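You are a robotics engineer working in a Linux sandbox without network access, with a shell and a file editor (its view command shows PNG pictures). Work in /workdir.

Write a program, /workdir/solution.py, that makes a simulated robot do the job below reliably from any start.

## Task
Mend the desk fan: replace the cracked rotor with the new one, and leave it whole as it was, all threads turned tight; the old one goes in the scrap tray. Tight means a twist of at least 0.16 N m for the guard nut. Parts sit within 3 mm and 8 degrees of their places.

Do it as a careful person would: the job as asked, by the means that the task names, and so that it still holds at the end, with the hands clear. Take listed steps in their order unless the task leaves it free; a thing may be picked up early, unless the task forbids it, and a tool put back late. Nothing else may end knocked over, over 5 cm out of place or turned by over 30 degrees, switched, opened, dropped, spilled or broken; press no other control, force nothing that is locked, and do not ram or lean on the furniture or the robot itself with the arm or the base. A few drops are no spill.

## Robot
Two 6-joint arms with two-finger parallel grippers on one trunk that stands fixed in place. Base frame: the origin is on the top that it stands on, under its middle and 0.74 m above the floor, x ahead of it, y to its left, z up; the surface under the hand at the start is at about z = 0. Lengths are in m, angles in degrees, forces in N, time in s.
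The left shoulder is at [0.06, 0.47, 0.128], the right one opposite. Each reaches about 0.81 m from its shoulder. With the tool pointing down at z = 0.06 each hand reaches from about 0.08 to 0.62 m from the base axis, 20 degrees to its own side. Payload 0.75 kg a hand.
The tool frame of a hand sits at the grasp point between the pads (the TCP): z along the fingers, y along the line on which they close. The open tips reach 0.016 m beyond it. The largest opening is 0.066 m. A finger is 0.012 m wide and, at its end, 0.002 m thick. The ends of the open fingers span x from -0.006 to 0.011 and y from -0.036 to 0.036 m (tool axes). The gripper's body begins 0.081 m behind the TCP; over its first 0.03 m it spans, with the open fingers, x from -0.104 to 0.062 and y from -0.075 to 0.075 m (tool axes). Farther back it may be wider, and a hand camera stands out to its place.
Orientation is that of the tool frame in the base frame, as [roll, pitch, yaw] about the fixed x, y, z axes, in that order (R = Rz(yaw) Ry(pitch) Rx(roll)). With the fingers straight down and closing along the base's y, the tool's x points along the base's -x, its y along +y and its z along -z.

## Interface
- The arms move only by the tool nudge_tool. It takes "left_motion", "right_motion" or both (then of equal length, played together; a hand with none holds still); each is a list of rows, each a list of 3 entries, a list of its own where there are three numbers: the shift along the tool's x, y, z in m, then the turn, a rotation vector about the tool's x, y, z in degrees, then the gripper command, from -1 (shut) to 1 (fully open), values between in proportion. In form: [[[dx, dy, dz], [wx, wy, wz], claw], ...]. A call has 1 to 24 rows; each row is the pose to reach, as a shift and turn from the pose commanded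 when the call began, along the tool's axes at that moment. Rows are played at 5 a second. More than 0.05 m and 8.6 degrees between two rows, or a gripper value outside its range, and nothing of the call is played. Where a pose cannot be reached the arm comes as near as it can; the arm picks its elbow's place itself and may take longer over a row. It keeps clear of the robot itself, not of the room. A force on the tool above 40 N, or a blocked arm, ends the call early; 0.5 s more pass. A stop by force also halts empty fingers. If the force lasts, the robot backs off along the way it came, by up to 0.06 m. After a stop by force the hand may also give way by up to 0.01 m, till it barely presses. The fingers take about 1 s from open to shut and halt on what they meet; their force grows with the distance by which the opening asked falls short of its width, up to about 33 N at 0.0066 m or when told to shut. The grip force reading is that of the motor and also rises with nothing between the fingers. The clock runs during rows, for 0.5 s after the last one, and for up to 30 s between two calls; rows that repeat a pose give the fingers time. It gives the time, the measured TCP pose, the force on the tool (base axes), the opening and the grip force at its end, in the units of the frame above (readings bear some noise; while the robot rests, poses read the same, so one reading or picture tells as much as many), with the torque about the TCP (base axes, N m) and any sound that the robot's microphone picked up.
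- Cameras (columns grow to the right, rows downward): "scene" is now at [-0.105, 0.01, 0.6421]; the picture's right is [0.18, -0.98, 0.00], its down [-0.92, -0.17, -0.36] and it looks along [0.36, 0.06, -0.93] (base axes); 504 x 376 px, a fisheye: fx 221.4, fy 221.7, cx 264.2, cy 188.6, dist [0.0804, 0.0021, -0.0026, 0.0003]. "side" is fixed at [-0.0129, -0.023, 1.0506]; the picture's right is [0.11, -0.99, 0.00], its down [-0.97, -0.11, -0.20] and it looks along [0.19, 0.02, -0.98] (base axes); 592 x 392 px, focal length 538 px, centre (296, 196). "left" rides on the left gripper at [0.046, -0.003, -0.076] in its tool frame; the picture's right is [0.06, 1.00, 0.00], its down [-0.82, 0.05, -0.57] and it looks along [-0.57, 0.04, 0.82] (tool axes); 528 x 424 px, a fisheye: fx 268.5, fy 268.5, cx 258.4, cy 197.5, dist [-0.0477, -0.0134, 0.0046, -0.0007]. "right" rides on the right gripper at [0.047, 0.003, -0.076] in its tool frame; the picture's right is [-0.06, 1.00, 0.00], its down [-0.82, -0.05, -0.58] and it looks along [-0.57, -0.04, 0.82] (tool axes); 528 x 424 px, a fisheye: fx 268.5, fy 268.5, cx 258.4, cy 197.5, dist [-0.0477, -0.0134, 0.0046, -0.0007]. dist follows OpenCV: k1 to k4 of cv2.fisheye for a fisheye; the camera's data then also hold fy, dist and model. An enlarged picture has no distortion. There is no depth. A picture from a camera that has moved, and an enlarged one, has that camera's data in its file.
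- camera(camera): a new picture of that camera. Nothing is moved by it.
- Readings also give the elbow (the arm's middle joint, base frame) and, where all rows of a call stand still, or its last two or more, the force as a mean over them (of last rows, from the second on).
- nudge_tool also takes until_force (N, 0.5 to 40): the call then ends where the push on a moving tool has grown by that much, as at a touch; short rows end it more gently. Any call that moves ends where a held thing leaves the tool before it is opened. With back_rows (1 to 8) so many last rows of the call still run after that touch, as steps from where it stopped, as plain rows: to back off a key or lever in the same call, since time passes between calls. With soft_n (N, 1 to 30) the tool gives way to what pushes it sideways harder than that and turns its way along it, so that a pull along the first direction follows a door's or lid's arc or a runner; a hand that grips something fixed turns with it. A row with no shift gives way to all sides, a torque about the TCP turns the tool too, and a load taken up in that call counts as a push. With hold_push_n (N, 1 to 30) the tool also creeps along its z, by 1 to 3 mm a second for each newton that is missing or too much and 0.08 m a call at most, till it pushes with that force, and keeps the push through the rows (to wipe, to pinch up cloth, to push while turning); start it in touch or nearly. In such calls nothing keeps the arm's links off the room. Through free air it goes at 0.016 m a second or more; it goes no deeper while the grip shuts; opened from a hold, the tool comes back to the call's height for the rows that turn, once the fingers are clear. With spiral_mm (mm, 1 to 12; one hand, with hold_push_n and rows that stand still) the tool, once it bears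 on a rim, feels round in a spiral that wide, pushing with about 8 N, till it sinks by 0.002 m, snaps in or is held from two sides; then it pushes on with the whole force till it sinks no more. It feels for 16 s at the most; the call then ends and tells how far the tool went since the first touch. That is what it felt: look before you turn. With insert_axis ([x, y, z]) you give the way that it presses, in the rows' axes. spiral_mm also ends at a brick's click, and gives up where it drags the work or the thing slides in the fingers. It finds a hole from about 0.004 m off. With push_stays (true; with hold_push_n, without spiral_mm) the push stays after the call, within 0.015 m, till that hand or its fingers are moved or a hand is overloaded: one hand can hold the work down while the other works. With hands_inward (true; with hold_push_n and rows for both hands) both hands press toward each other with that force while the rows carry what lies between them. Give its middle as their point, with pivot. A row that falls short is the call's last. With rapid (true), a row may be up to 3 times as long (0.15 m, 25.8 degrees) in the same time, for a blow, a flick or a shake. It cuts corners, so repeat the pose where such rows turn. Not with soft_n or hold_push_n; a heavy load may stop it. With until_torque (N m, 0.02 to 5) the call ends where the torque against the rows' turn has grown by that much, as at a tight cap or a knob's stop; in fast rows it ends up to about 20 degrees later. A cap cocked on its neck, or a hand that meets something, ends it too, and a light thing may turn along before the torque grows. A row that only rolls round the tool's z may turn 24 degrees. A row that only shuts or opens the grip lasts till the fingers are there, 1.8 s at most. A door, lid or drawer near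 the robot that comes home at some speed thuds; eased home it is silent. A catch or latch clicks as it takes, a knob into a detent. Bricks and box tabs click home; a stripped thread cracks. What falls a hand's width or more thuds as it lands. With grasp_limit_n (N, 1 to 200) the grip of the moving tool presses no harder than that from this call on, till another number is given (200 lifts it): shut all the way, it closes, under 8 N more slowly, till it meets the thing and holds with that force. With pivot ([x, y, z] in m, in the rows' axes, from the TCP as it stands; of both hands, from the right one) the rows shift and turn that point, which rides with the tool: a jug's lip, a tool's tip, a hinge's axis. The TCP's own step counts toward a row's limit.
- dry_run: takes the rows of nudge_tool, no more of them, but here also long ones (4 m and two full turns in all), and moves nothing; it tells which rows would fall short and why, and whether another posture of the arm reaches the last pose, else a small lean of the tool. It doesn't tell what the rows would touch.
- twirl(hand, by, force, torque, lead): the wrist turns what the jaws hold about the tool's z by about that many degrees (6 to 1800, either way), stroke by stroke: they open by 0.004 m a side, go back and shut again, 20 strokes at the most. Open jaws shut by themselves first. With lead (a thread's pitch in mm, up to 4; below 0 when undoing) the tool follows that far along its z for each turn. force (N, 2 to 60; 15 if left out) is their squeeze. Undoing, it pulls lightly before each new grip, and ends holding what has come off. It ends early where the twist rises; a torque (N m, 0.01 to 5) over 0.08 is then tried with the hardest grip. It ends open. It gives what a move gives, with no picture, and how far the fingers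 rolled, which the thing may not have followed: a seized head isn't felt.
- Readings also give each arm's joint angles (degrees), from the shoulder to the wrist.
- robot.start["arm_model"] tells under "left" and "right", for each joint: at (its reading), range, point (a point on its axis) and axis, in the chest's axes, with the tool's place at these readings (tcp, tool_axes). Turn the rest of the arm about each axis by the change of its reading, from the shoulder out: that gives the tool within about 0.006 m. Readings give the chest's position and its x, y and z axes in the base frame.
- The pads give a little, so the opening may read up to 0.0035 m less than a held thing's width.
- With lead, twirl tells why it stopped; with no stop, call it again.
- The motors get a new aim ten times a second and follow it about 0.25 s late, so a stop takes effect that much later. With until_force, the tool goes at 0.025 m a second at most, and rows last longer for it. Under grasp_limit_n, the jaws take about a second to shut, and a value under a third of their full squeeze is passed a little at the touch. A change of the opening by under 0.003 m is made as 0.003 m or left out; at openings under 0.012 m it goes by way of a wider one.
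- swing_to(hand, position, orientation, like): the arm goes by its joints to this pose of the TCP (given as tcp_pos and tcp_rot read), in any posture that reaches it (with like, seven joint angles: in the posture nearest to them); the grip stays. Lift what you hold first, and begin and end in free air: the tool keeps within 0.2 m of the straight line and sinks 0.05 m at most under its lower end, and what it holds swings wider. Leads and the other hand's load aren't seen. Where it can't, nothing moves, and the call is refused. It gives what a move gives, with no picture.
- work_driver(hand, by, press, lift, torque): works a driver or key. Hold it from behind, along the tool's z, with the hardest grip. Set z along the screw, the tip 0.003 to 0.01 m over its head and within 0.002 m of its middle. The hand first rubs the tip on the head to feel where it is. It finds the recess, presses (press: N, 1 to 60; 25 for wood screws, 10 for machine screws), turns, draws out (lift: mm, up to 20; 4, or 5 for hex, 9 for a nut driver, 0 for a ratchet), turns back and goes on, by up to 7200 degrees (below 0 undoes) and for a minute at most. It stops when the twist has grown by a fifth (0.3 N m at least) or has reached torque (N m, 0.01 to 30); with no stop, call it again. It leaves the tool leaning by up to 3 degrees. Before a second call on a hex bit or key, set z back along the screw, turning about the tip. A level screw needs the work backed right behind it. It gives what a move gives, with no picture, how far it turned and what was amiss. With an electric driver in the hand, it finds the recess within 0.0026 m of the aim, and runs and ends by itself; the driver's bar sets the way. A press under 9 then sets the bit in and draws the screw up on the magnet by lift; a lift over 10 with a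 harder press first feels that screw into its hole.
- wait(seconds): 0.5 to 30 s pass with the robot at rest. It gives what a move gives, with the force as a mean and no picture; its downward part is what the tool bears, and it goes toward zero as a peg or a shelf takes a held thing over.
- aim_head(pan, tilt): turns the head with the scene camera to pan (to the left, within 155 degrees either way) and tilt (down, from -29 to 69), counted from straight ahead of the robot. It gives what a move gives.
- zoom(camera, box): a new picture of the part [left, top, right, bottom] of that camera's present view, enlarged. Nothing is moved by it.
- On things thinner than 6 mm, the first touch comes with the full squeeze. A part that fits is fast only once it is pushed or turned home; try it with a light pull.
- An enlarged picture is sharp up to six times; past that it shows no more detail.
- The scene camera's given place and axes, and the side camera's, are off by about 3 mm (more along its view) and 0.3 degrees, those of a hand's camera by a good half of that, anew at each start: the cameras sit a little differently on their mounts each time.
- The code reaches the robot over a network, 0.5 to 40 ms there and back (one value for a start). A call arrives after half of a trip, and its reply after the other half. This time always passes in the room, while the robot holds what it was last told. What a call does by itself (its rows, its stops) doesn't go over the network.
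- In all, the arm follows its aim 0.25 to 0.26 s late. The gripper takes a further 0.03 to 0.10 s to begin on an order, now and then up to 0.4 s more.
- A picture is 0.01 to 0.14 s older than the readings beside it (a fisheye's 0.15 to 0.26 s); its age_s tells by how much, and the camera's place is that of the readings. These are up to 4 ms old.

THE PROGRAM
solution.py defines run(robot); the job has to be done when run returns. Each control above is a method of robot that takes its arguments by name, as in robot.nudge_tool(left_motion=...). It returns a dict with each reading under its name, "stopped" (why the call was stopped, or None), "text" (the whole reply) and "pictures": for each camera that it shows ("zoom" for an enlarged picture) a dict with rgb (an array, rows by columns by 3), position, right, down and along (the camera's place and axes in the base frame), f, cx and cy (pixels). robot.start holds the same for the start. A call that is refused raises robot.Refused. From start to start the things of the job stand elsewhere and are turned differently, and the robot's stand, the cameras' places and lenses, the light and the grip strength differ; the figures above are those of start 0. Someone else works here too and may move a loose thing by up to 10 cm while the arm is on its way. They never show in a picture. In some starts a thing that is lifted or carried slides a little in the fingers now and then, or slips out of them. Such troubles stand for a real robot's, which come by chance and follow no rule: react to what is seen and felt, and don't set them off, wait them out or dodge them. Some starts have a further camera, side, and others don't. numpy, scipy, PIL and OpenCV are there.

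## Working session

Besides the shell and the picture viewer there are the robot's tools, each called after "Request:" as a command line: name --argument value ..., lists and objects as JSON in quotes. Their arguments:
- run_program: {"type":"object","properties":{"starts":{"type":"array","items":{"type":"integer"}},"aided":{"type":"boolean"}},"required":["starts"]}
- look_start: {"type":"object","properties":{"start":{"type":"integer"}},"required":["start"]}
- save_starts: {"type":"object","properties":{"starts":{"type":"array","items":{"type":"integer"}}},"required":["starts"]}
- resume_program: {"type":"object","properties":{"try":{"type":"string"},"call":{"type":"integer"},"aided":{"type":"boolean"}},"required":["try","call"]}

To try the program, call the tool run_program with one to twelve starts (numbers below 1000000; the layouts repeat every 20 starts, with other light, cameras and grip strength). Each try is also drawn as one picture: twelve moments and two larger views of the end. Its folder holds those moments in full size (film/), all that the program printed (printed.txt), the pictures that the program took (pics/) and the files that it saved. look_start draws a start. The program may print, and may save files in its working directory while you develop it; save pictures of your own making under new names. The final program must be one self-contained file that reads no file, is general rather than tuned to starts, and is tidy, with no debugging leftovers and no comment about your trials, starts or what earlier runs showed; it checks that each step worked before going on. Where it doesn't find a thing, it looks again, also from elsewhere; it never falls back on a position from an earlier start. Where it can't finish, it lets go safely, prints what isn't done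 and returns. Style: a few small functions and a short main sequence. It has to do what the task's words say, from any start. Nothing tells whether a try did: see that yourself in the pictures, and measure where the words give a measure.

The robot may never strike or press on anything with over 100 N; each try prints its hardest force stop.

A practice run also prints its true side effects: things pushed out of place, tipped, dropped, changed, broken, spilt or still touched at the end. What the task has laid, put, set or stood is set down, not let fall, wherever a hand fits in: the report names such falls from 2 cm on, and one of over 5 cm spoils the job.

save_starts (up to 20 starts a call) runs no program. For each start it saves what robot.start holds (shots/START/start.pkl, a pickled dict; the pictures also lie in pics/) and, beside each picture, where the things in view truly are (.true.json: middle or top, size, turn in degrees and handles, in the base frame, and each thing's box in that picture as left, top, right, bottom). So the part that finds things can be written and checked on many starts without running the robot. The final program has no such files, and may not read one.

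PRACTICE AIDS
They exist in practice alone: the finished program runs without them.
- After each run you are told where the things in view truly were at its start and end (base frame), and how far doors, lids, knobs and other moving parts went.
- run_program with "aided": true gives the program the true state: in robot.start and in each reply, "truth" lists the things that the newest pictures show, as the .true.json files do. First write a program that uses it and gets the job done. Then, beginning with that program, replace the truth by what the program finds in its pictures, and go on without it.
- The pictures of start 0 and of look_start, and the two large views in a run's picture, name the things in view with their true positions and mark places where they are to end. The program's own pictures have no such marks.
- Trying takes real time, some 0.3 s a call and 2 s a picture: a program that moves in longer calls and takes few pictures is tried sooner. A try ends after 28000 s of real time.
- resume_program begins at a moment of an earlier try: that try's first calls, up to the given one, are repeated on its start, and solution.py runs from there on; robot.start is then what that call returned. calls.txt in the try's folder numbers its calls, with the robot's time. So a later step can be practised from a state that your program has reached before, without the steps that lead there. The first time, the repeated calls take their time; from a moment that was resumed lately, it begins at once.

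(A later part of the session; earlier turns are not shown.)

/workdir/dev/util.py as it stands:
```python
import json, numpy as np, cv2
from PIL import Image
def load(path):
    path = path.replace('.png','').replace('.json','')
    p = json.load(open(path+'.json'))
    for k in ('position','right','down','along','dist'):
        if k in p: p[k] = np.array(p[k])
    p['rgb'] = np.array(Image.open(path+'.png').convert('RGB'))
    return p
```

```bash
cd /workdir && cat src/5_steps.py; cat dev/hooks.py dev/mk.py dev/cmp.py
```

```text
# ---------------------------------------------------------------- Handling

PITCH, THREAD = 0.001, 2180  # of the studs: m a turn, and degrees from free to tight
SEATED = 90  # a nut that stops with more degrees than this to go has snagged
TIGHT = 0.27  # the twist to read on a nut: 0.16 N m, the wrist's friction and a margin
SEAT = pose(UP * -0.034)  # the rotor's pose in the fan's frame
FOOT = 0.06  # the radius of the fan's foot


def close_in(hand, part, T, goal, heights):
    """Brings the load, or the empty tool, down by these heights over goal, which is given in the part's frame.
    Gives the part's pose as measured on the way."""
    hand.travel(above(T @ goal, heights[0]))
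    T = hand.measure(part, T, 0.025, 12, 0.012, 4)
    if part.period:
        T = hand.level_by(T)
    for height in heights[1:]:
        hand.settle(above(T @ goal, height), 0.0007 + height / 20)
        T = hand.measure(part, T)
    return T


def grasp_of(part, lean=0):
    """The tool's pose on a part, in that part's frame."""
    return pose(UP * (part.grip - 0.016)) @ hand_down(90, lean) @ pose((-0.002, 0, -0.016))


def take(hand, part, T, grasp):
    hand.spread(part.width + 0.022)
    T = close_in(hand, part, T, grasp, (0.06, 0.02))
    hand.settle(T @ grasp)
    hand.shut(part.width)
    hand.carry(part, T)
    hand.lift(0.02)
    hand.check_load()


def pick_up(hand, part, T, lean=0):
    askew = hand.heading(T) - bearing(T[:, 1])
    rest = wrapped(askew, part.period or 1)
    take(hand, part, T @ spin(askew - rest), spin(0 if part is GUARD else rest) @ grasp_of(part, lean))


def set_down(hand, spot, holder=None):
    """Stands the load on spot. A part that is to hold it there is measured on the way."""
    T = hand.put[hand.load.name] = hand.facing(above(spot, hand.load.rest))
    hand.travel(above(T, 0.046))
    if holder:
        T[:2, 3] = hand.measure(holder, spot, 0.02, 6, 0.012, 4)[:2, 3]
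        hand.settle(above(T, 0.046), 0.004)
    hand.check_load()
    hand.settle(above(T, 0.024), 0.004)
    hand.touch_down()
    log('  down', f1(offset(hand.at @ hand.held, T) * K6), hand.force)  #DEV
    hand.release()
    watch(hand, True)  #DEV


def fetch(bench, hand, part, seat, lean=0):
    """Picks up a part for its seat in the open fan, and gives the fan's pose. The part will hide the fan, so the
    empty hand measures that first."""
    T = bench.find(part, hand.put.get(part.name))
    hand.spread(OPEN)
    fan = close_in(hand, HOUSING, bench.fan, seat @ grasp_of(part, lean), (0.06, 0.03))
    tilt = hand.tilt
    pick_up(hand, part, T, lean)
    hand.set_tilt(tilt)
    return fan


def clear_away(bench):
    """Lets go of the fan, stands what the hands carry on the mat, and parks them."""
    for hand in bench.hands:
        if hand.load and abs(hand.opening - hand.load.width) > 0.004:
            hand.unload()
        if hand.at[2, 3] < LOW and hand.load:
            hand.relax()
            hand.lift(0.03)
        elif hand.at[2, 3] < LOW:
            hand.release()
    bench.sync()
    for hand in bench.hands:
        if hand.load:
            set_down(hand, bench.free_spot(hand, NUT_ROOM if hand.load is NUT else GUARD_ROOM))
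            hand.park()


def land(hand, part, T, goal, height, stalls):
    """Lowers the load from that height onto goal, anew if it is seen to rest aside or too high; gives the part's pose."""
    hand.heard = set()
    for _ in range(4):
        hand.settle(above(T @ goal, height + 0.003), 0.0012)
        T = hand.measure(part, T, rise=0.001, tilt=0.3)
        hand.settle(above(T @ goal, height), 0.0007)
        for _ in range(3):
            hand.touch_down(stalls)
            if 'snap' in hand.heard:
                return T
            T = hand.measure(part, T, rise=0.001, tilt=0.3)
            miss = (inv(T @ goal) @ hand.at @ hand.held)[:3, 3]
            log('  misfit', f1(miss * 1000), hand.force)  #DEV
            watch(hand, True)  #DEV
            if norm(miss[:2]) > 0.0014:
                break
            if miss[2] < 0.0025:
                return T
    raise Trouble(f'the {hand.load.name} does not go on')


# ---------------------------------------------------------------- The nuts
# A lug's frame is the fan's, moved to the stud.

def lift_off(bench, hand, x, lug):
    """Lifts the nut in the fingers and carries it; but if the fan is seen to hang on, puts it back."""
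    part, start, aim = behind(about(bench.outline(), x), pose(UP * 0.016), 0.016), hand.at, hand.aim
    lug = pose((*start[:2, 3], lug[2, 3]), lug[:3, :3])
    hand.lift(0.026)
    view, rise = hand.look(), (hand.at - start)[2, 3]
    tipped = pose((*hand.at[:2, 3], lug[2, 3] + rise), lug[:3, :3] @ turn([0, -np.sign(x) * np.degrees(rise / (STUD + FOOT)), 0]))
    standing, hanging = (fit(view, part, T, 0.01, 18, 0.004, 3)[1] for T in (lug, tipped))
    log('  behind', 'standing %.2f hanging %.2f' % (standing, hanging))  #DEV
    watch(hand, True)  #DEV
    if hanging > max(standing, FAIR):
        hand.follow([aim], 0.004)
        raise Trouble('the nut is still on its thread')
    hand.carry(NUT, hand.at @ inv(pose(UP * NUT.grip) @ hand_down(0)))
    bench.on_fan.remove(x)


def reach_nut(bench, hand, x):
    """Brings the open fingers round the nut on the stud at x; gives the pose of its lug."""
    grasp = pose(UP * (NUT.grip + PITCH * bench.undone[x] / 360)) @ hand_down(90)
    hand.spread(NUT.width + 0.02)
    lug = close_in(hand, about(bench.outline(), x), bench.fan @ pose((x, 0, 0)), grasp, (0.06, 0.025))
    hand.settle(lug @ grasp, 0.003)
    return lug


def stroke(hand, degrees, rate=22, **options):
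    """Centres on the nut, takes it with the wrist wound back, and turns it; above 0 does it up. Gives the turn made."""
    hand.spread(NUT.width + 0.013)
    nut = hand.at[:3, 3] - UP * NUT.grip
    hand.follow([hand.raised(hand.aim, 2.5)])
    hand.roll((140 if degrees > 0 else -WOUND) - degrees - hand.wound)
    nut = hand.measure(NUT, pose(nut) @ spin(bearing(hand.at[:, 0])), 0.008)
    hand.settle(above(nut, NUT.grip) @ hand_down(180) @ pose(-ROLL_AXIS))
    hand.shut(NUT.width)
    start = hand.wound
    hand.roll(degrees, rate, PITCH, **options)
    log('  stroke', degrees, 'j7', hand.wound, 'twist %.2f' % hand.twist, f1(hand.at[:3, 3] * 1000), hand.opening, hand.force)  #DEV
    return hand.wound - start


def tighten(hand):
    """Turns on by small steps; whether the twist has come up to TIGHT."""
    for _ in range(15):
        hand.roll(2)
        log('  tighten', hand.wound, 'twist %.2f' % hand.twist, hand.opening)  #DEV
        if hand.twist > TIGHT:
            return True
    return False


def remove_nut(bench, x):
    hand = bench.right if x > 0 else bench.left
    if x in bench.on_fan:
        spot = bench.free_spot(hand, NUT_ROOM)
        lug = reach_nut(bench, hand, x)
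        for goal in np.arange(THREAD + 140, bench.undone[x] + 20, -2 * WOUND)[::-1]:
            bench.undone[x] -= stroke(hand, bench.undone[x] - goal)
        bench.undone[x] = THREAD - 40
        lift_off(bench, hand, x, lug)
        set_down(hand, spot)
    bench.find(NUT, hand.put.get('nut'))


def start_nut(bench, hand, x):
    """Sets the nut on its stud and gives it its first turn."""
    pick_up(hand, NUT, bench.find(NUT, hand.put.get('nut')))
    part, lug, tip = about(bench.outline(), x), bench.fan @ pose((x, 0, 0)), pose(UP * 0.006)
    across = hand.heading(lug) - bearing(lug[:, 1])
    lug = close_in(hand, part, lug, inv(lug) @ hand.facing(lug @ tip, [across]), (0.06, 0.03, 0.015))
    tip = inv(lug) @ hand.facing(lug @ tip, [-WOUND])
    hand.roll(-WOUND - hand.wound)
    lug = land(hand, part, lug, tip, 0.005, 1)
    hand.follow([hand.pushing(hand.aim, 2)], 0.003)
    hand.unload()
    bench.on_fan.add(x)
    bench.undone[x] = THREAD - 2 * WOUND
    hand.roll(WOUND - hand.wound, 10, PITCH)
    return lug


def fit_nut(bench, x):
    hand = bench.right if x > 0 else bench.left
    lug = (reach_nut if x in bench.on_fan else start_nut)(bench, hand, x)
    snags = 0
    while snags < 3:
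        turned = stroke(hand, 280, 12, until_torque=0.14)
        bench.undone[x] -= turned
        if turned < 270 and bench.undone[x] < SEATED and tighten(hand):
            log('  undone', bench.undone[x])  #DEV
            hand.release()
            watch(hand, True)  #DEV
            return
        snags += turned < 140
        if bench.undone[x] < -THREAD / 2:
            bench.undone[x] = 0
            lift_off(bench, hand, x, lug)
            raise Trouble('the nut has missed its thread')
    if bench.undone[x] > SEATED:
        hand.release()
        bench.find_fan()
        remove_nut(bench, x)
    raise Trouble('the nut does not get tight on its seat')


# ---------------------------------------------------------------- The guard

def remove_guard(bench):
    hand = bench.nearer_hand(bench.fan)
    if 'guard' in bench.on_fan:
        spot = bench.free_spot(hand, GUARD_ROOM)
        try:
            take(hand, GUARD, bench.fan, grasp_of(GUARD))
        finally:
            if hand.load:
                bench.on_fan.remove('guard')
        set_down(hand, spot)
    bench.find(GUARD, hand.put.get('guard'))


def fit_guard(bench):
    if 'guard' in bench.on_fan:
        remove_guard(bench)
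        bench.find_fan()
    hand = bench.nearer_hand(bench.fan)
    fan = fetch(bench, hand, GUARD, np.eye(4))
    hand.travel(above(fan, 0.05))
    hand.check_load()
    hand.settle(above(fan, 0.03), 0.001)
    fan = hand.measure(HOUSING, fan, 0.004, 0, 0.001, 0.3)
    hand.settle(above(fan, 0.015), 0.0007)
    hand.touch_down()
    hand.check_load()
    log('  rel', f1(offset(hand.at @ hand.held, fan) * K6), hand.force)  #DEV
    if (hand.at @ hand.held - fan)[2, 3] > 0.007:
        raise Trouble('the guard stands on its studs')
    hand.release()
    bench.on_fan.add('guard')
    guard = inv(fan) @ hand.measure(GUARD, fan, 0.01, 6, 0.01, 4)
    log('  rel', f1(offset(guard, np.eye(4)) * K6))  #DEV
    watch(hand, True)  #DEV
    if guard[2, 3] > 0.004 or tilt_of(guard) > 2:
        raise Trouble('the guard is not down over its studs')


# ---------------------------------------------------------------- The rotors

def pull_rotor(bench):
    """The right hand pinches the housing's wall and bears down while the left draws the rotor off its shaft."""
    holder, puller = bench.right, bench.left
    side = spin(-60 if bearing(bench.fan[:, 0]) > -125 else 30)
    wall = side @ pose((0.0725, -0.009, -0.019)) @ hand_down(90, -40) @ pose((0, 0, -0.016))
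    holder.spread(OPEN)
    fan = close_in(holder, HOUSING, bench.fan, wall, (0.06, 0.03))
    holder.spread(0.016)
    holder.settle(fan @ wall, 0.0015)
    holder.shut(0.004)
    watch(holder, True)  #DEV
    hub = SEAT @ side @ spin(-32) @ grasp_of(OLD_ROTOR, 25)
    puller.spread(OLD_ROTOR.width + 0.02)
    fan = close_in(puller, HOUSING, bench.fan, hub, (0.07, 0.03))
    rotor = puller.measure(OLD_ROTOR, fan @ SEAT, 0.002, 60, 0.001, 0.5)
    puller.settle(fan @ hub)
    puller.shut(OLD_ROTOR.width)
    start, hold, pull, puller.heard = puller.at, holder.aim, puller.aim, set()
    for force in range(8, 50, 3):
        play({holder: [holder.pushing(hold, min(force + 4, 17))] * 2, puller: [puller.pushing(pull, -force)] * 2})
        log('  pull', force, f1(offset(puller.at, start) * K6), puller.force, '|', f1(offset(holder.at, hold) * K6), holder.force)  #DEV
        if 'pop' in puller.heard or (puller.at - start)[2, 3] > 0.015:
            break
    if 'pop' not in puller.heard:
        play({holder: [hold] * 3, puller: [pull] * 3})
        raise Trouble('the rotor does not come off')
    puller.carry(OLD_ROTOR, puller.at @ inv(start) @ rotor)
    bench.on_fan.remove('cracked rotor')
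    puller.follow([above(pull, 0.03)], 0.01)
    log('  popped', f1(offset(puller.at, start) * K6), puller.force)  #DEV
    holder.release()
    holder.follow([holder.aim @ pose(-UP * 0.04)])
    puller.lift(start[2, 3] + 0.055 - puller.at[2, 3])
    puller.check_load()


def scrap_rotor(bench):
    hand, tray = bench.left, bench.find(TRAY)
    if 'cracked rotor' in bench.on_fan:
        pull_rotor(bench)
    elif apart(bench.find(OLD_ROTOR), tray) > 0.03:
        pick_up(hand, OLD_ROTOR, bench.find(OLD_ROTOR))
    if hand.load:
        set_down(hand, tray, TRAY)
    if apart(bench.find(OLD_ROTOR, tray), bench.find(TRAY)) > 0.03:
        raise Trouble('the cracked rotor is not in the tray')


def press_home(hand):
    start = hand.aim
    for force in range(3, 33, 3):
        if 'snap' in hand.heard:
            return
        hand.follow([hand.pushing(start, force)], 0.004)
        log('  press', force, f1(offset(hand.at, start) * K6), hand.force)  #DEV
    raise Trouble('the rotor does not snap home')


def fit_rotor(bench):
    hand = bench.right
    if 'new rotor' in bench.on_fan:
        return
    seat = SEAT @ spin(hand.heading(bench.fan) - bearing(bench.fan[:, 1]))
    fan = fetch(bench, hand, NEW_ROTOR, seat, np.clip(150 * (hand.reach(bench.fan) - 0.5), 0, 20))
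    seat = inv(fan) @ hand.facing(fan @ SEAT)
    hand.travel(above(fan @ seat, 0.06))
    hand.check_load()
    hand.settle(above(fan @ seat, 0.04), 0.002)
    fan = hand.measure(HOUSING, fan, rise=0.002, tilt=0.5)
    try:
        land(hand, HOUSING, fan, seat, 0.023, 2)
        press_home(hand)
    finally:
        if 'snap' in hand.heard:
            hand.unload()
            bench.on_fan.add('new rotor')
    hand.release()
    watch(hand, True)  #DEV


# ---------------------------------------------------------------- The job

STEPS = (('taking the right nut off', remove_nut, STUD), ('taking the left nut off', remove_nut, -STUD),
         ('taking the guard off', remove_guard), ('scrapping the cracked rotor', scrap_rotor),
         ('fitting the new rotor', fit_rotor), ('fitting the guard', fit_guard),
         ('doing up the right nut', fit_nut, STUD), ('doing up the left nut', fit_nut, -STUD))


def works(bench, name, action, *details):
    try:
        action(bench, *details)
        return True
    except (Trouble, bench.robot.Refused) as trouble:
        print(f'Trouble in {name}: {trouble}')
        log('TROUBLE', name, trouble)  #DEV
        return False


def attempt(bench, name, step, *details):
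    """Tries a step up to five times, each time with free hands and a new look at the fan."""
    for _ in range(5):
        if works(bench, name, Bench.find_fan) and works(bench, name, step, *details):
            return True
        any(works(bench, 'clearing away', clear_away) for _ in range(3))
    return False


def run(robot):
    bench = Bench(robot)
    first = restore(bench)  #DEV
    if first: Bench.sync, keep = (lambda b: setattr(Bench, 'sync', keep)), Bench.sync  #DEV
    works(bench, 'parking', Bench.sync)
    for done, step in enumerate(STEPS):
        if done < first: continue  #DEV
        snapshot(bench, done, step[0])  #DEV
        if not attempt(bench, *step):
            print('Not done:', ', '.join(name for name, *_ in STEPS[done:]))
            return
    works(bench, 'parking', Bench.park)
    print('The fan is mended.')
DEBUG = {}
K6 = np.array([1000, 1000, 1000, 1, 1, 1])
np.set_printoptions(precision=4, suppress=True, linewidth=200)
FITS = []
QUIET = False
TAPE = None
RESUME = None
STOP_AT = 99
def f1(x): return '[' + ' '.join('%.1f' % v for v in x) + ']'
def log(*a):
    if not QUIET: print('%4d %4.0f' % (TAPE.n, TAPE.time) if TAPE else '', *a, **({'file': TAPE.log, 'flush': True} if TAPE and TAPE.live else {}))
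def overlay(view, dbg, text):
    im = np.clip(view.rgb, 0, 255).astype(np.uint8)
    im = cv2.resize(im, None, fx=2, fy=2, interpolation=cv2.INTER_CUBIC)
    if 'uv' in dbg:
        for uv, n, s, m, st in zip(dbg['uv'], dbg['n'], dbg['shift'], dbg['miss'], dbg['strength']):
            q = (uv + n * (s - m) + .5) * 2 - .5
            cv2.circle(im, (int(round(q[0])), int(round(q[1]))), 2, (0, 255, 0) if abs(m) < 1 and st > .25 else (255, 0, 0), -1)
    cv2.putText(im, text, (5, 30), 0, 1, (255, 0, 255), 2)
    return im
def log_fit(view, part, guess, fits, spread):
    import os
    T, q = max(fits, key=lambda f: f[1].sum()); q = q.mean(); DEBUG.clear()
    refine(view, T, part.edges, spread, T, (2,))
    n = TAPE.n if TAPE else 0
    if TAPE and TAPE.live:
        os.makedirs('fits', exist_ok=True)
        cv2.imwrite('fits/%04d_%s.jpg' % (n, part.name.replace(' ', '')), overlay(view, DEBUG, '%d %s %.2f' % (n, part.name, q))[..., ::-1])
    else:
        FITS.append((n, part, view, dict(DEBUG), guess, T, q))
    true = ''
    names = {'fan': 'desk fan', 'guard': 'fan guard', 'nut': 'guard nut'}
    c = [t for t in (TAPE.truth if TAPE else []) if t['name'] == names.get(part.name, part.name) and 'centre' in t]
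    if c:
        t = min(c, key=lambda t: norm(np.array(t['centre']) - T[:3, 3]))
        true = 'TRUE %s y%s t%s' % (f1(np.array(t['centre']) * 1000), t.get('yaw'), t.get('tilt'))
    log('  fit', part.name, view.hand.side[0] if view.hand else 'S', 'q %.2f' % q, 'n', len(DEBUG.get('uv', [])), 'd', f1(offset(T, guess) * K6), 'sd', f1(DEBUG.get('sd', np.zeros(6)) * K6), 'at', f1(T[:3, 3] * 1000), 'y%.0f t%.1f' % (bearing(T[:, 0]), tilt_of(T)), true)
PLAIN = ('left_', 'right_', 'chest', 'head', 'time_s', 'left joints', 'right joints', 'stops so far')
def packed(reply):
    r = dict(reply)
    r['pictures'] = {k: dict(p, rgb=cv2.imencode('.png', np.ascontiguousarray(p['rgb']))[1]) for k, p in (reply.get('pictures') or {}).items()}
    return r
def unpacked(r):
    return dict(r, pictures={k: dict(p, rgb=cv2.imdecode(p['rgb'], 1)) for k, p in r['pictures'].items()})
class Tape:
    live = True
    def __init__(self, robot):
        import pickle
        self.robot, self.Refused, self.n, self.time, self.truth = robot, robot.Refused, 0, 0, []
        self.file, self.log = open('tape.pkl', 'wb'), open('log.txt', 'w')
        self.start = robot.start; self.aided = 'truth' in robot.start
        if RESUME:
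            self.start = unpacked(pickle.load(open(f'/workdir/runs/{RESUME[0]}/tape.pkl', 'rb')))
        pickle.dump(packed(self.start), self.file)
    def __getattr__(self, name):
        import pickle
        def call(**kw):
            reply = getattr(self.robot, name)(**kw)
            self.n += 1; self.time = reply.get('time_s') or self.time
            if reply.get('pictures'): self.truth = reply.get('truth') or []
            pickle.dump((self.n, name, kw, packed(reply)), self.file); self.file.flush()
            extra = [l for l in reply['text'].split('\n') if l and not l.startswith(PLAIN)]
            if extra and name not in ('camera', 'zoom'): log('  !!', name, extra)
            return reply
        return call
WATCH = False
def watch(hand, always=False):
    if (WATCH or always) and TAPE.aided:
        TAPE.camera(camera=hand.side)
        log('    true', [(t['name'][-5:], t['centre'], t['yaw'], t['tilt']) for t in TAPE.truth if 'centre' in t and 'goal' not in t['name'] and (t['name'] == 'desk fan' or norm(np.array(t['centre']) - hand.at[:3, 3]) < .08)])
KEEP = ('robot', 'other', 'hands', 'left', 'right', 'load')
def snapshot(bench, done, name):
    import pickle
    if done >= STOP_AT: raise SystemExit
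    log('==== step', done, name)
    if TAPE.live: pickle.dump((TAPE.n, [{k: v for k, v in vars(o).items() if k not in KEEP} for o in (bench, *bench.hands)]), open(f'state{done}.pkl', 'wb'))
def restore(bench):
    import pickle
    if not RESUME: return 0
    TAPE.n, states = pickle.load(open(f'/workdir/runs/{RESUME[0]}/state{RESUME[1]}.pkl', 'rb'))
    for o, s in zip((bench, *bench.hands), states): vars(o).update(s)
    return RESUME[1]
_run = run
def run(robot):
    global TAPE
    TAPE = Tape(robot)
    try:
        _run(TAPE)
    except SystemExit:
        pass
    except Exception:
        import traceback; log(traceback.format_exc()); print('CRASH', TAPE.n, traceback.format_exc().strip().split('\n')[-1][:200])
        for c in ('scene', 'left', 'right'): TAPE.camera(camera=c)
"""mk.py [final | RUN STEP] [stop=N]: builds solution.py"""
import sys, glob, re, pickle
args = [a for a in sys.argv[1:] if '=' not in a]; opts = [a for a in sys.argv[1:] if '=' in a]
text = '\n\n'.join(open(f).read() for f in sorted(glob.glob('/workdir/src/*.py')))
if args == ['final']:
    text = ''.join(l for l in text.splitlines(True) if not l.rstrip().endswith('#DEV'))
else:
    text += '\n\n' + open('/workdir/dev/hooks.py').read()
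    if args:
        run = glob.glob(f'/workdir/runs/{args[0]}')[0].split('/')[-1]
        text += f'RESUME = {run!r}, {args[1]}\n'
        print('resume', run, 'call', pickle.load(open(f'/workdir/runs/{run}/state{args[1]}.pkl', 'rb'))[0])
    for o in opts: text += o + '\n'
compile(text, 'solution.py', 'exec')
open('/workdir/solution.py', 'w').write(text)
"""cmp.py RUN...: the present fit on every picture of an old try, against the old fit (old 3-channel colours are mapped)."""
exec(open('/workdir/dev/replay.py').read())
QUIET = True
log_fit = lambda *a: None
import copy
OLD = [np.array([0.6, 0, -1]) / 45, np.array([1, 0, -1]) / 80, np.array([0, -1, 1]) / 35, np.array([1, 1, 0]) / 100, np.array([0.3, 0.3, 0.4]) / 50, np.array([1, -1, 0]) / 40]
NEW = np.array([GREY, YELLOW, BLUE, PALE, BRIGHT, RED])[:, None]
def newpart(part):
    def edges(eye):
        e = part.edges(eye)
        return np.hstack([e[:, :9], NEW[np.argmin(norm(e[:, None, 9:] - np.array(OLD), axis=2), 1)]])
    return part._replace(edges=edges)
for run in sys.argv[1:]:
    rows = []
    for n, view, part, guess, a, T0, q0, truth in replay(run):
        v = View.__new__(View); vars(v).update(vars(view)); v.tones = tones(*cv2.split(view.rgb))
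        T, q = fit(v, newpart(part), guess, *a); d = offset(T, T0) * K6
        rows.append((part.name, q0, q, *d))
        if norm(d[:3]) > 1.5 or q < q0 - .1 or (part.period and norm(d[3:]) > 1.2) or min(q, q0) < .55: print(' ', n, part.name, 'q %.2f -> %.2f' % (q0, q), 'd', f1(d), 'old d', f1(offset(T0, guess) * K6))
    print(run)
    for name in sorted({r[0] for r in rows}):
        R = np.array([r[1:] for r in rows if r[0] == name]); print('   ', name, len(R), 'mean', np.round(R.mean(0)[:5], 2), 'sd', np.round(R.std(0)[2:5], 2), flush=True)
```

```bash
cd /workdir && cat dev/ed.py dev/replay.py dev/sum.py dev/e_stroke.py; ls runs | tail -30; diff bak/src045/2_vision.py src/2_vision.py | head -120
```

```text
def sub(f, a, b, n=1):
    s=open(f).read(); assert s.count(a)==n, (f,a,s.count(a))
    open(f,'w').write(s.replace(a,b))
def cut(f, a, b, new):
    s=open(f).read(); i=s.index(a); j=s.index(b,i) if b else len(s)
    open(f,'w').write(s[:i]+new+s[j:])
G,V,H,B,S=(f'/workdir/src/{n}.py' for n in ('1_geometry','2_vision','3_hand','4_bench','5_steps'))
"""replay(run): runs that try's own solution.py on its tape; gives the fit calls (n, view, part, guess, args, T, q)."""
exec(open('/workdir/dev/off.py').read())
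def replay(run):
    t = tape(run); ns = {'__name__': 'old'}; calls = []
    exec(compile(open(f'/workdir/runs/{run}/solution.py').read(), 'old', 'exec'), ns)
    class Fake:
        live = False; time = 0; truth = []; aided = 'truth' in t[0][2]
        class Refused(Exception): pass
        def __init__(s): s.start = unpacked(t[0][2]); s.n = 0
        def __getattr__(s, name):
            def call(**kw):
                s.n += 1
                if s.n not in t or t[s.n][0] != name: raise SystemExit
                r = unpacked(t[s.n][2])
                if r['pictures']: s.truth = r.get('truth') or []
                return r
            return call
    ns['TAPE'] = f = Fake(); ns['QUIET'] = True; ns['log_fit'] = lambda *a: None
    old = ns['fit']
    def fit(view, part, guess, *a, **k):
        T, q = old(view, part, guess, *a, **k); calls.append((f.n, view, part, guess, a, T, q, f.truth)); return T, q
    ns['fit'] = fit
    try: ns['_run'](f)
    except (SystemExit, ns['Trouble']): pass
    return calls
"""sum.py RUNPREFIX: key numbers of each try"""
import sys, glob, re
for d in sorted(glob.glob(f'/workdir/runs/{sys.argv[1]}*'), key=lambda d: (d.split('_')[0], int(d.split('start')[1]))):
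    L = open(d + '/log.txt').read().split('\n'); out = []; low = []; tw = []
    for i, l in enumerate(L):
        if 'heard: pop' in l: out.append('pop@' + L[i + 1].split()[3])
        if 'heard: snap' in l: out.append('snap@' + L[i + 1].split()[3])
        elif 'heard' in l and 'pop' not in l: out.append('HEARD ' + l.split()[0] + l.split('heard')[1][:40])
        if 'tighten' in l: tw.append(l.split('twist ')[1].split()[0].replace('0.', '.'))
        if '  undone' in l: out.append('undone %.0f [%s]' % (float(l.split()[-1]), ' '.join(tw))); tw = []
        if 'TROUBLE' in l: out.append('\n    ' + l.strip()[:150] + '\n   ')
        if 'passed its limit' in l: out.append('FORCE@' + l.split()[0])
        m = re.search(r'fit (.*) (\w) q ([\d.]+) n (\d+)', l)
        if m and float(m[3]) < .65: low.append(f'{l.split()[0]}:{m[1][-5:]}{m[2]}{m[3][1:]}')
    print(d.split('/')[-1], ' '.join(out)); 
    if len(sys.argv) > 2: print('    low', ' '.join(low))
exec(open('/workdir/dev/off.py').read())
for run in sys.argv[1:]:
    t=tape(run); print(run)
    S={}
    for l in open(f'runs/{run}/log.txt'):
        if '  stroke' in l: S[int(l.split()[0])]=l
    def fan(n):
        while n>0:
            f=true(t,n,'desk fan')
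            if f: return np.r_[np.array(f[0]['centre'][:2])*1000,f[0]['yaw'],f[0]['tilt']]
            n-=1
        return np.zeros(4)
    for n in sorted(S):
        kw=t[n][1]; side='left' if 'left_motion' in kw else 'right'
        r1,r0,rm=t[n][2],t[n-1][2],None
        k=n-2
        while 'left_tcp_pos' not in t[k][2]: k-=1
        rm=t[k][2]
        p=lambda r: np.array(r[side+'_tcp_pos'])*1000
        j=lambda r: np.array(r[side+'_joint angles'])
        print(n,side[0],'%5.0f'%(j(r1)-j(r0))[6],'shut dp',f1(p(r0)-p(rm)),'dfan',f1(fan(n-1)-fan(k)),'| roll dp',f1(p(r1)-p(r0)),'dj',f1((j(r1)-j(r0))[:6]),'dfan',f1(fan(n)-fan(n-1)),'tw',S[n].split('twist')[1].split()[0], 'open',r0[side+'_opening'],r1[side+'_opening'])
041_start11
041_start3
041_start4
041_start6
041_start7
041_start8
041_start9
042_start4
043_start12
043_start13
043_start14
043_start15
043_start16
043_start3
043_start7
043_start8
044_start10
044_start4
044_start7
044_start9
045_start10
045_start11
045_start12
045_start13
045_start14
045_start3
045_start4
045_start9
046_start10
047_start10
2a3,11
> GREY, YELLOW, BLUE, PALE, BRIGHT, RED, DARK = range(7)
> 
> 
> def tones(r, g, b):
>     """A map for each of these colours, one below the other, that drops by about 1 where that colour ends."""
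>     grey = 0.6 * np.min([r, g, b], 0) - np.max([r, g, b], 0)
>     return np.vstack([grey / 45, (np.minimum(r, g) - b) / 72, (b - g) / 35, (r + g) / 100, (r + g + b) / 150, (r - g) / 40, -g / 70])
> 
> 
26a36
>         self.tones = tones(*cv2.split(self.rgb))
39,41c49,52
<     def sample(self, pixels):
<         uv = np.asarray(pixels, np.float32)
<         return cv2.remap(self.rgb, uv[..., 0], uv[..., 1], cv2.INTER_LINEAR, borderMode=cv2.BORDER_REPLICATE)
---
>     def sample(self, pixels, colours):
>         """The tones of these colours at these pixels."""
>         u, v = cv2.split(np.clip(pixels, 0, self.size - 1).astype(np.float32))
>         return cv2.remap(self.tones, u, v + np.float32(self.size[1] * colours), cv2.INTER_LINEAR)
71c82,83
<     return (colour(*view.sample(view.pixels(points)).transpose(2, 0, 1)) & view.shows(points)).astype(np.uint8)
---
>     plan = cv2.remap(view.rgb, view.pixels(points).astype(np.float32), None, cv2.INTER_LINEAR)
>     return (colour(*cv2.split(plan)) & view.shows(points)).astype(np.uint8)
83c95
< # An outline is a table of edge points: position, tangent, outward direction and the colour step across the edge.
---
> # An outline is a table of edge points: position, tangent, outward direction and the colour inside.
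85,87d96
< GREY, YELLOW, BLUE = np.array([0.6, 0, -1]) / 45, np.array([1, 0, -1]) / 80, np.array([0, -1, 1]) / 35
< PALE, BRIGHT, DARK = np.array([1, 1, 0]) / 100, np.array([0.3, 0.3, 0.4]) / 50, np.array([0, -1, 0]) / 70
< RED = np.array([1, -1, 0]) / 40
92c101
<     return np.hstack([points, *(np.broadcast_to(c, points.shape) for c in (tangents, outward, colour))])
---
>     return np.hstack([points, *(np.zeros((len(points), 1)) + c for c in (tangents, outward, colour))])
206c215
<     stud = np.r_[x, np.zeros(11)]
---
>     stud = np.r_[x, np.zeros(9)]
234c243
<     profile = np.einsum('ijk,ik->ij', sum(view.sample(across + s * along) for s in (-1, 0, 1)) / 3, colours)
---
>     profile = sum(view.sample(across + s * along, colours) for s in (-1, 0, 1)) / 3
272c281
<     contrast = np.einsum('ijk,jk->ij', view.sample(uv - 2 * normals) - view.sample(uv + 2 * normals), edges[:, 9:])
---
>     contrast = view.sample(uv - 2 * normals, edges[:, 9]) - view.sample(uv + 2 * normals, edges[:, 9])
283c292
<         fits += [refine(view, T, part.edges, spread, pose(guess[:3, 3], T[:3, :3])) for _, T in starts[:2]]
---
>         fits += [refine(view, T, part.edges, spread, pose(guess[:3, 3], T[:3, :3])) for _, T in starts[:4]]
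```

```bash
cd /workdir && ls dev; cat dev/x_creep.py; sed -n 1,60p dev/off.py; tail -40 runs/047_start10/log.txt | cut -c1-220
```

```text
arm.py
b.sh
base.py
both.py
cmp.py
col.py
draw.py
e1.py
e2.py
e3.py
e_drift.py
e_flow.py
e_pairs.py
e_stroke.py
e_tilt.py
ed.py
hooks.py
last.sh
lay.py
lg.sh
mk.py
models.py
mont.py
off.py
paths.py
pics.sh
replay.py
sum.py
t1.py
t2.py
t3.py
t4.py
t5.py
t6.py
util.py
vis.py
vis0.py
x_creep.py
x_roll.py
def fan_true():
    TAPE.camera(camera='scene')
    f = [t for t in TAPE.truth if t['name'] == 'desk fan'][0]
    return np.r_[np.array(f['centre'][:2]) * 1000, f['yaw']]
def stroke(hand, degrees, axis=ROLL_AXIS, press=0, dz=0):
    hand.spread(NUT.width + 0.013)
    nut = hand.at[:3, 3] - UP * NUT.grip
    hand.follow([hand.raised(hand.aim, 2.5)])
    hand.roll((140 if degrees > 0 else -WOUND) - degrees - hand.wound)
    nut = hand.measure(NUT, pose(nut) @ spin(bearing(hand.at[:, 0])), 0.008, rise=0.006)
    hand.settle(above(nut, NUT.grip + dz) @ hand_down(180) @ pose(-np.array(axis)))
    hand.shut(NUT.width)
    if press: hand.follow([hand.pushing(hand.aim, press)])
    hand.roll(degrees, 22, PITCH)
    log('  stroke', degrees, 'j7', hand.wound, 'twist %.2f' % hand.twist, f1(hand.at[:3, 3] * 1000), hand.opening, hand.force)
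def remove_nut(bench, x):
    hand = bench.right if x > 0 else bench.left
    bench.free_spot(hand, NUT_ROOM)
    lug = reach_nut(bench, hand, x)
    stroke(hand, -330)
    tilt = hand.tilt
    for dt, kw in VARIANTS:
        hand.set_tilt(tilt + dt)
        a = fan_true(); stroke(hand, -305, **kw); stroke(hand, -305, **kw); b = fan_true(); stroke(hand, 305, **kw); stroke(hand, 305, **kw); c = fan_true()
        log('CREEP', dt, kw, 'undo', f1(b - a), 'do', f1(c - b))
    hand.release()
    raise SystemExit
STEPS = tuple((n, remove_nut, *d) if i < 2 else (n, f, *d) for i, (n, f, *d) in enumerate(STEPS))
def attempt(bench, name, step, *details):
    return works(bench, name, Bench.find_fan) and works(bench, name, step, *details)
Z = (0, 0, 0)
VARIANTS = [((-1.5, 0, 0), {}), ((0, 1.5, 0), {}), ((0, -1.5, 0), {}), (Z, dict(axis=(0.0026, 0, 0))), (Z, dict(axis=(0.0002, 0, 0))), (Z, dict(press=3)), (Z, dict(press=-3)), (Z, dict(dz=0.005)), (Z, {})]
import sys, pickle, glob, re, json, time, os; sys.path.insert(0,'/workdir/dev')
for f in sorted(glob.glob('/workdir/src/*.py')) + ['/workdir/dev/hooks.py']: exec(compile(open(f).read(), f, 'exec'))
from util import load; from draw import *
def start(i): return pickle.load(open(f'/workdir/shots/{i}/start.pkl','rb'))
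def things(i): return json.load(open(glob.glob(f'/workdir/shots/{i}/pics/*scene.true.json')[0]))['things']
def tape(run):
    f = open(glob.glob(f'/workdir/runs/{run}/tape.pkl')[0], 'rb'); out = {0: ('start', {}, pickle.load(f))}
    while True:
        try: n, name, kw, r = pickle.load(f)
        except EOFError: return out
        out[n] = name, kw, r
def pic(t, n): return list(unpacked(t[n][2])['pictures'].values())[0]
def true(t, n, name): return [x for x in t[n][2].get('truth', []) if x['name'] == name and 'centre' in x]
 153  255   settle 1 [0.1 0.2 -1.1 -0.0 0.1 0.0] bias [1.6 -0.6 1.8 -0.2 -0.2 0.1]
 155  260   stroke 305 j7 140.2 twist 0.04 [317.4 159.5 122.8] 0.0244 [-2.7  3.8  3.8]
 156  260 CREEP (-1.5, 0, 0) {} undo [4.0 3.0 3.0] do [-5.0 3.0 -3.0]
 156  260   tilt left [3.1 -1.3 0.0]
 161  263   fit nut l q 1.00 n 45 d [0.9 -0.8 -0.4 -0.0 -0.0 0.0] sd [0.3 0.1 0.5 0.1 0.1 0.1] at [318.4 158.6 99.5] y-11 t0.0 TRUE [319.0 168.0 107.0] y-114.0 t0
 163  267   settle 2 [-0.6 0.0 -0.2 0.1 0.0 0.1] bias [1.2 -1.3 3.8 -0.4 -0.3 0.2]
 165  272   stroke -305 j7 -166.4 twist -0.03 [317.7 159.2 122.2] 0.024 [-8.2 11.4 -0.6]
 169  277   fit nut l q 1.00 n 45 d [0.4 -0.1 1.6 -0.0 0.0 -0.0] sd [0.3 0.1 0.5 0.1 0.1 0.1] at [318.0 158.8 101.0] y-11 t0.0 TRUE [319.0 168.0 108.0] y-166.0 t0
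 170  280   settle 1 [-0.4 0.0 -0.9 -0.0 0.1 0.0] bias [0.9 -1.3 3.2 -0.4 -0.3 0.2]
 172  284   stroke -305 j7 -166.3 twist -0.01 [317.5 159.5 124.3] 0.0242 [ 3.5 -1.9  7.5]
 177  287   fit nut l q 0.56 n 45 d [-0.6 -0.5 -0.4 0.0 -0.0 -0.0] sd [0.3 0.3 1.3 0.1 0.1 0.1] at [316.9 158.9 101.4] y-67 t0.0 TRUE [318.0 168.0 109.0] y134.0 t0
 178  289   settle 1 [-0.2 0.4 -1.9 0.2 0.3 -0.1] bias [0.8 -1.0 1.9 -0.3 -0.1 0.2]
 180  294   stroke 305 j7 138.6 twist 0.00 [318.0 161.5 122.8] 0.0244 [0.2 1.8 2.8]
 184  299   fit nut l q 0.55 n 42 d [1.0 -0.1 1.7 0.0 -0.0 -0.0] sd [0.4 0.5 1.9 0.1 0.1 0.1] at [318.5 160.9 100.6] y-69 t0.0 TRUE [320.0 170.0 108.0] y-172.0 t0
 188  308   settle 4 [-0.2 -0.8 -1.0 0.1 -0.0 0.0] bias [0.5 -2.5 3.8 -0.3 -0.3 0.2]
 190  312   stroke 305 j7 139.8 twist 0.08 [319.0 163.6 123.3] 0.0244 [-3.2  5.   1.8]
 191  312 CREEP (0, 1.5, 0) {} undo [0.0 0.0 1.0] do [0.0 5.0 -2.0]
 191  312   tilt left [3.1 -4.3 0.0]
 196  316   fit nut l q 1.00 n 42 d [2.2 1.7 -0.4 -0.0 0.0 0.0] sd [0.3 0.1 0.5 0.1 0.1 0.1] at [320.3 164.1 100.1] y-12 t0.0 TRUE [322.0 173.0 107.0] y-115.0 t0
 198  320   settle 2 [-0.3 -0.4 0.3 -0.1 -0.1 -0.3] bias [0.6 -1.3 2.8 -0.2 -0.2 0.0]
 200  324   stroke -305 j7 -164.7 twist -0.10 [317.7 166.6 121.8] 0.0244 [-4.5  3.9  6.4]
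 204  330   fit nut l q 1.00 n 48 d [0.1 -0.9 1.6 -0.0 0.0 -0.0] sd [0.3 0.1 0.5 0.1 0.1 0.1] at [318.0 165.2 100.9] y-11 t0.0 TRUE [320.0 173.0 108.0] y-169.0 t0
 207  336   settle 3 [0.6 0.7 -0.1 0.0 0.0 0.1] bias [1.1 -1.2 3.0 -0.3 -0.2 0.2]
 209  341   stroke -305 j7 -166.1 twist -0.03 [315.4 166.9 123.2] 0.0244 [-8.4 10.   2.8]
 214  344   fit nut l q 0.53 n 43 d [-0.2 -1.1 2.0 -0.0 0.0 -0.0] sd [0.3 0.4 1.3 0.1 0.1 0.1] at [315.1 165.2 102.0] y-67 t0.0 TRUE [317.0 174.0 109.0] y134.0 t0
 216  348   settle 2 [0.0 0.4 -0.2 0.1 -0.1 -0.1] bias [0.3 -0.6 2.0 -0.1 -0.1 0.2]
 218  353   stroke 305 j7 138.7 twist 0.08 [313.9 166.6 122.9] 0.0244 [-4.5  6.4  1.2]
 222  359   fit nut l q 0.52 n 45 d [0.2 -0.0 0.7 0.0 -0.0 -0.0] sd [0.3 0.4 1.6 0.1 0.1 0.1] at [314.1 166.5 100.7] y-69 t0.0 TRUE [316.0 175.0 108.0] y-172.0 t0
 223  361   settle 1 [0.6 -0.3 -0.3 -0.2 -0.1 0.1] bias [0.7 -0.8 1.8 -0.2 -0.2 0.2]
 225  365   stroke 305 j7 139.9 twist 0.02 [312.6 168.2 122.1] 0.0244 [-0.5  0.9  8.4]
 226  365 CREEP (0, -1.5, 0) {} undo [8.0 2.0 8.0] do [2.0 4.0 2.0]
 226  365   tilt left [3.1 -2.8 0.0]
 231  368   fit nut l q 0.95 n 42 d [1.4 -0.0 0.6 0.0 0.0 -0.0] sd [0.3 0.1 0.5 0.1 0.1 0.1] at [314.4 167.7 100.0] y-12 t0.0 TRUE [316.0 176.0 107.0] y-115.0 t0
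 233  373   settle 2 [0.6 -0.6 1.2 -0.1 -0.2 0.0] bias [1.8 -2.3 3.8 -0.4 -0.3 0.2]
 235  377   stroke -305 j7 -165.0 twist -0.10 [311.2 170.9 121.2] 0.0244 [-3.6  5.5  7.3]
 239  383   fit nut l q 1.00 n 46 d [0.3 -0.6 1.8 -0.0 0.0 -0.0] sd [0.3 0.1 0.5 0.1 0.1 0.1] at [312.7 168.1 100.7] y-11 t0.0 TRUE [314.0 176.0 108.0] y-169.0 t0
 241  387   settle 2 [-0.5 -0.1 -0.1 -0.1 0.0 0.0] bias [0.2 -1.4 1.9 -0.2 -0.1 0.1]
 243  392   stroke -305 j7 -166.2 twist -0.03 [308.6 170.4 122.0] 0.0242 [-3.7  3.1 11.1]
 248  394   fit nut l q 0.37 n 43 d [-1.7 -0.1 -0.1 -0.0 0.0 0.0] sd [0.5 0.6 2.2 0.1 0.1 0.1] at [308.4 168.5 99.7] y-68 t0.0 TRUE [310.0 177.0 109.0] y134.0 t0
 248  394 TROUBLE taking the left nut off the nut is not where it was
```

```bash
cd /workdir && sed -n '/^def fan_true/,$p' runs/046_start10/solution.py | head -50; grep -h "CREEP\|stroke" runs/046_start10/log.txt | cut -c1-200 | head -60
```

```text
def fan_true():
    TAPE.camera(camera='scene')
    f = [t for t in TAPE.truth if t['name'] == 'desk fan'][0]
    return np.r_[np.array(f['centre'][:2]) * 1000, f['yaw']]
def remove_nut(bench, x):
    hand = bench.right if x > 0 else bench.left
    bench.free_spot(hand, NUT_ROOM)
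    lug = reach_nut(bench, hand, x)
    stroke(hand, -330)
    tilt = hand.tilt
    for force, dt in VARIANTS:
        hand.robot.nudge_tool(**{hand.side + '_motion': [hand.row(hand.aim)]}, grasp_limit_n=force)
        hand.set_tilt(tilt + dt)
        a = fan_true(); stroke(hand, -330); stroke(hand, -330); b = fan_true(); stroke(hand, 305); stroke(hand, 305); c = fan_true()
        log('CREEP', force, dt, 'undo', f1(b - a), 'do', f1(c - b))
    hand.release()
    raise SystemExit
STEPS = tuple((n, remove_nut, *d) if i < 2 else (n, f, *d) for i, (n, f, *d) in enumerate(STEPS))
VARIANTS = [(200, (0, 0, 0)), (10, (0, 0, 0)), (5, (0, 0, 0)), (2.5, (0, 0, 0)), (200, (1.5, 0, 0)), (200, (-1.5, 0, 0)), (200, (0, 1.5, 0)), (200, (0, -1.5, 0))]
 122  206   stroke -330 j7 -166.1 twist -0.09 [319.4 154.2 120.8] 0.0246 [-1.3  2.1  7.3]
 132  222   stroke -330 j7 -165.9 twist -0.05 [317.2 156.0 122.1] 0.0246 [-4.7  7.2  5.5]
 139  235   stroke -330 j7 -165.8 twist -0.06 [315.1 157.0 124.4] 0.0246 [-1.7  2.4  8.6]
 147  245   stroke 305 j7 138.5 twist 0.14 [315.9 158.4 122.9] 0.0246 [-1.1  6.2  3.3]
 155  259   stroke 305 j7 140.7 twist 0.06 [318.2 161.3 122.4] 0.0248 [0.3 1.8 7.1]
 156  259 CREEP 200 (0, 0, 0) undo [7.0 4.0 7.0] do [-1.0 4.0 -3.0]
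 165  271   stroke -330 j7 -165.6 twist -0.04 [318.5 162.0 121.4] 0.0252 [-3.6  4.3  3.8]
 172  285   stroke -330 j7 -165.4 twist -0.08 [316.5 163.8 123.2] 0.0248 [-1.4  1.   7.8]
 180  295   stroke 305 j7 138.6 twist 0.00 [318.3 166.5 120.9] 0.0248 [-2.8  6.   1. ]
 190  315   stroke 305 j7 140.1 twist 0.05 [318.7 166.8 121.9] 0.0248 [-5.4  6.9 -0.5]
 191  315 CREEP 10 (0, 0, 0) undo [8.0 4.0 7.0] do [-1.0 3.0 -2.0]
 200  327   stroke -330 j7 -165.7 twist -0.06 [317.3 168.3 123.1] 0.0254 [-3.2  4.   4. ]
 207  340   stroke -330 j7 -166.5 twist -0.07 [316.5 168.1 123.9] 0.0256 [-5.2  6.5 -0.1]
 217  355   stroke 305 j7 139.1 twist 0.01 [316.6 172.1 122.1] 0.025 [1.5 0.7 4.6]
 224  368   stroke 305 j7 141.5 twist -0.01 [319.2 175.9 119.2] 0.0256 [-0.9  0.2  4.9]
 225  368 CREEP 5 (0, 0, 0) undo [4.0 3.0 4.0] do [1.0 7.0 -2.0]
 236  384   stroke -330 j7 -165.8 twist -0.11 [321.5 176.7 122.8] 0.025 [-3.2  5.2  3.3]
 245  403   stroke -330 j7 -166.3 twist -0.01 [321.2 176.4 122.3] 0.025 [ 2.5 -0.2  1.7]
 257  422   stroke 305 j7 139.1 twist 0.03 [320.6 176.5 121.4] 0.025 [-0.9 -0.2  3.7]
 266  440   stroke 305 j7 139.8 twist 0.08 [320.5 178.9 120.6] 0.025 [ 1.6 -1.2  6.1]
 267  440 CREEP 2.5 (0, 0, 0) undo [1.0 1.0 1.0] do [1.0 2.0 0.0]
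 276  452   stroke -330 j7 -166.3 twist -0.07 [318.4 181.9 121.3] 0.0244 [-6.8  8.5  2. ]
 285  469   stroke -330 j7 -166.0 twist -0.10 [315.6 181.4 122.8] 0.0244 [-3.7  3.8  5.5]
 317  515   stroke -330 j7 -166.3 twist -0.03 [312.0 182.2 124.4] 0.0244 [-9.1 10.4 -0.7]
 326  529   stroke -330 j7 -166.4 twist -0.03 [310.1 181.5 123.9] 0.0244 [-2.9  3.5  3.3]
 334  544   stroke -330 j7 -165.8 twist -0.05 [305.0 182.2 125.7] 0.0244 [-1.3  1.9  5.8]
 370  599   stroke -330 j7 -165.9 twist -0.07 [305.4 182.2 127.7] 0.0242 [-2.3  3.5  0.7]
 381  617   stroke -330 j7 -166.2 twist -0.04 [303.2 182.2 124.6] 0.0244 [-1.3  0.3  5.1]
 389  632   stroke -330 j7 -166.2 twist -0.03 [301.2 182.3 126.6] 0.0244 [ 1.4 -0.5  3.5]
 423  682   stroke -330 j7 -165.6 twist -0.01 [301.1 180.8 126.0] 0.024 [-2.8  5.2 -1. ]
 433  698   stroke -330 j7 -165.9 twist -0.05 [298.8 181.0 124.7] 0.0242 [-2.7  3.5  4. ]
 441  714   stroke -330 j7 -166.3 twist -0.06 [297.6 180.3 125.9] 0.0242 [ 1.  -1.6  4.5]
 474  762   stroke -330 j7 -165.9 twist 0.04 [295.8 179.6 125.3] 0.0244 [0.4 0.3 3.2]
 485  780   stroke -330 j7 -165.8 twist 0.02 [299.6 178.2 123.4] 0.0244 [-4.4  4.1 -0.8]
```

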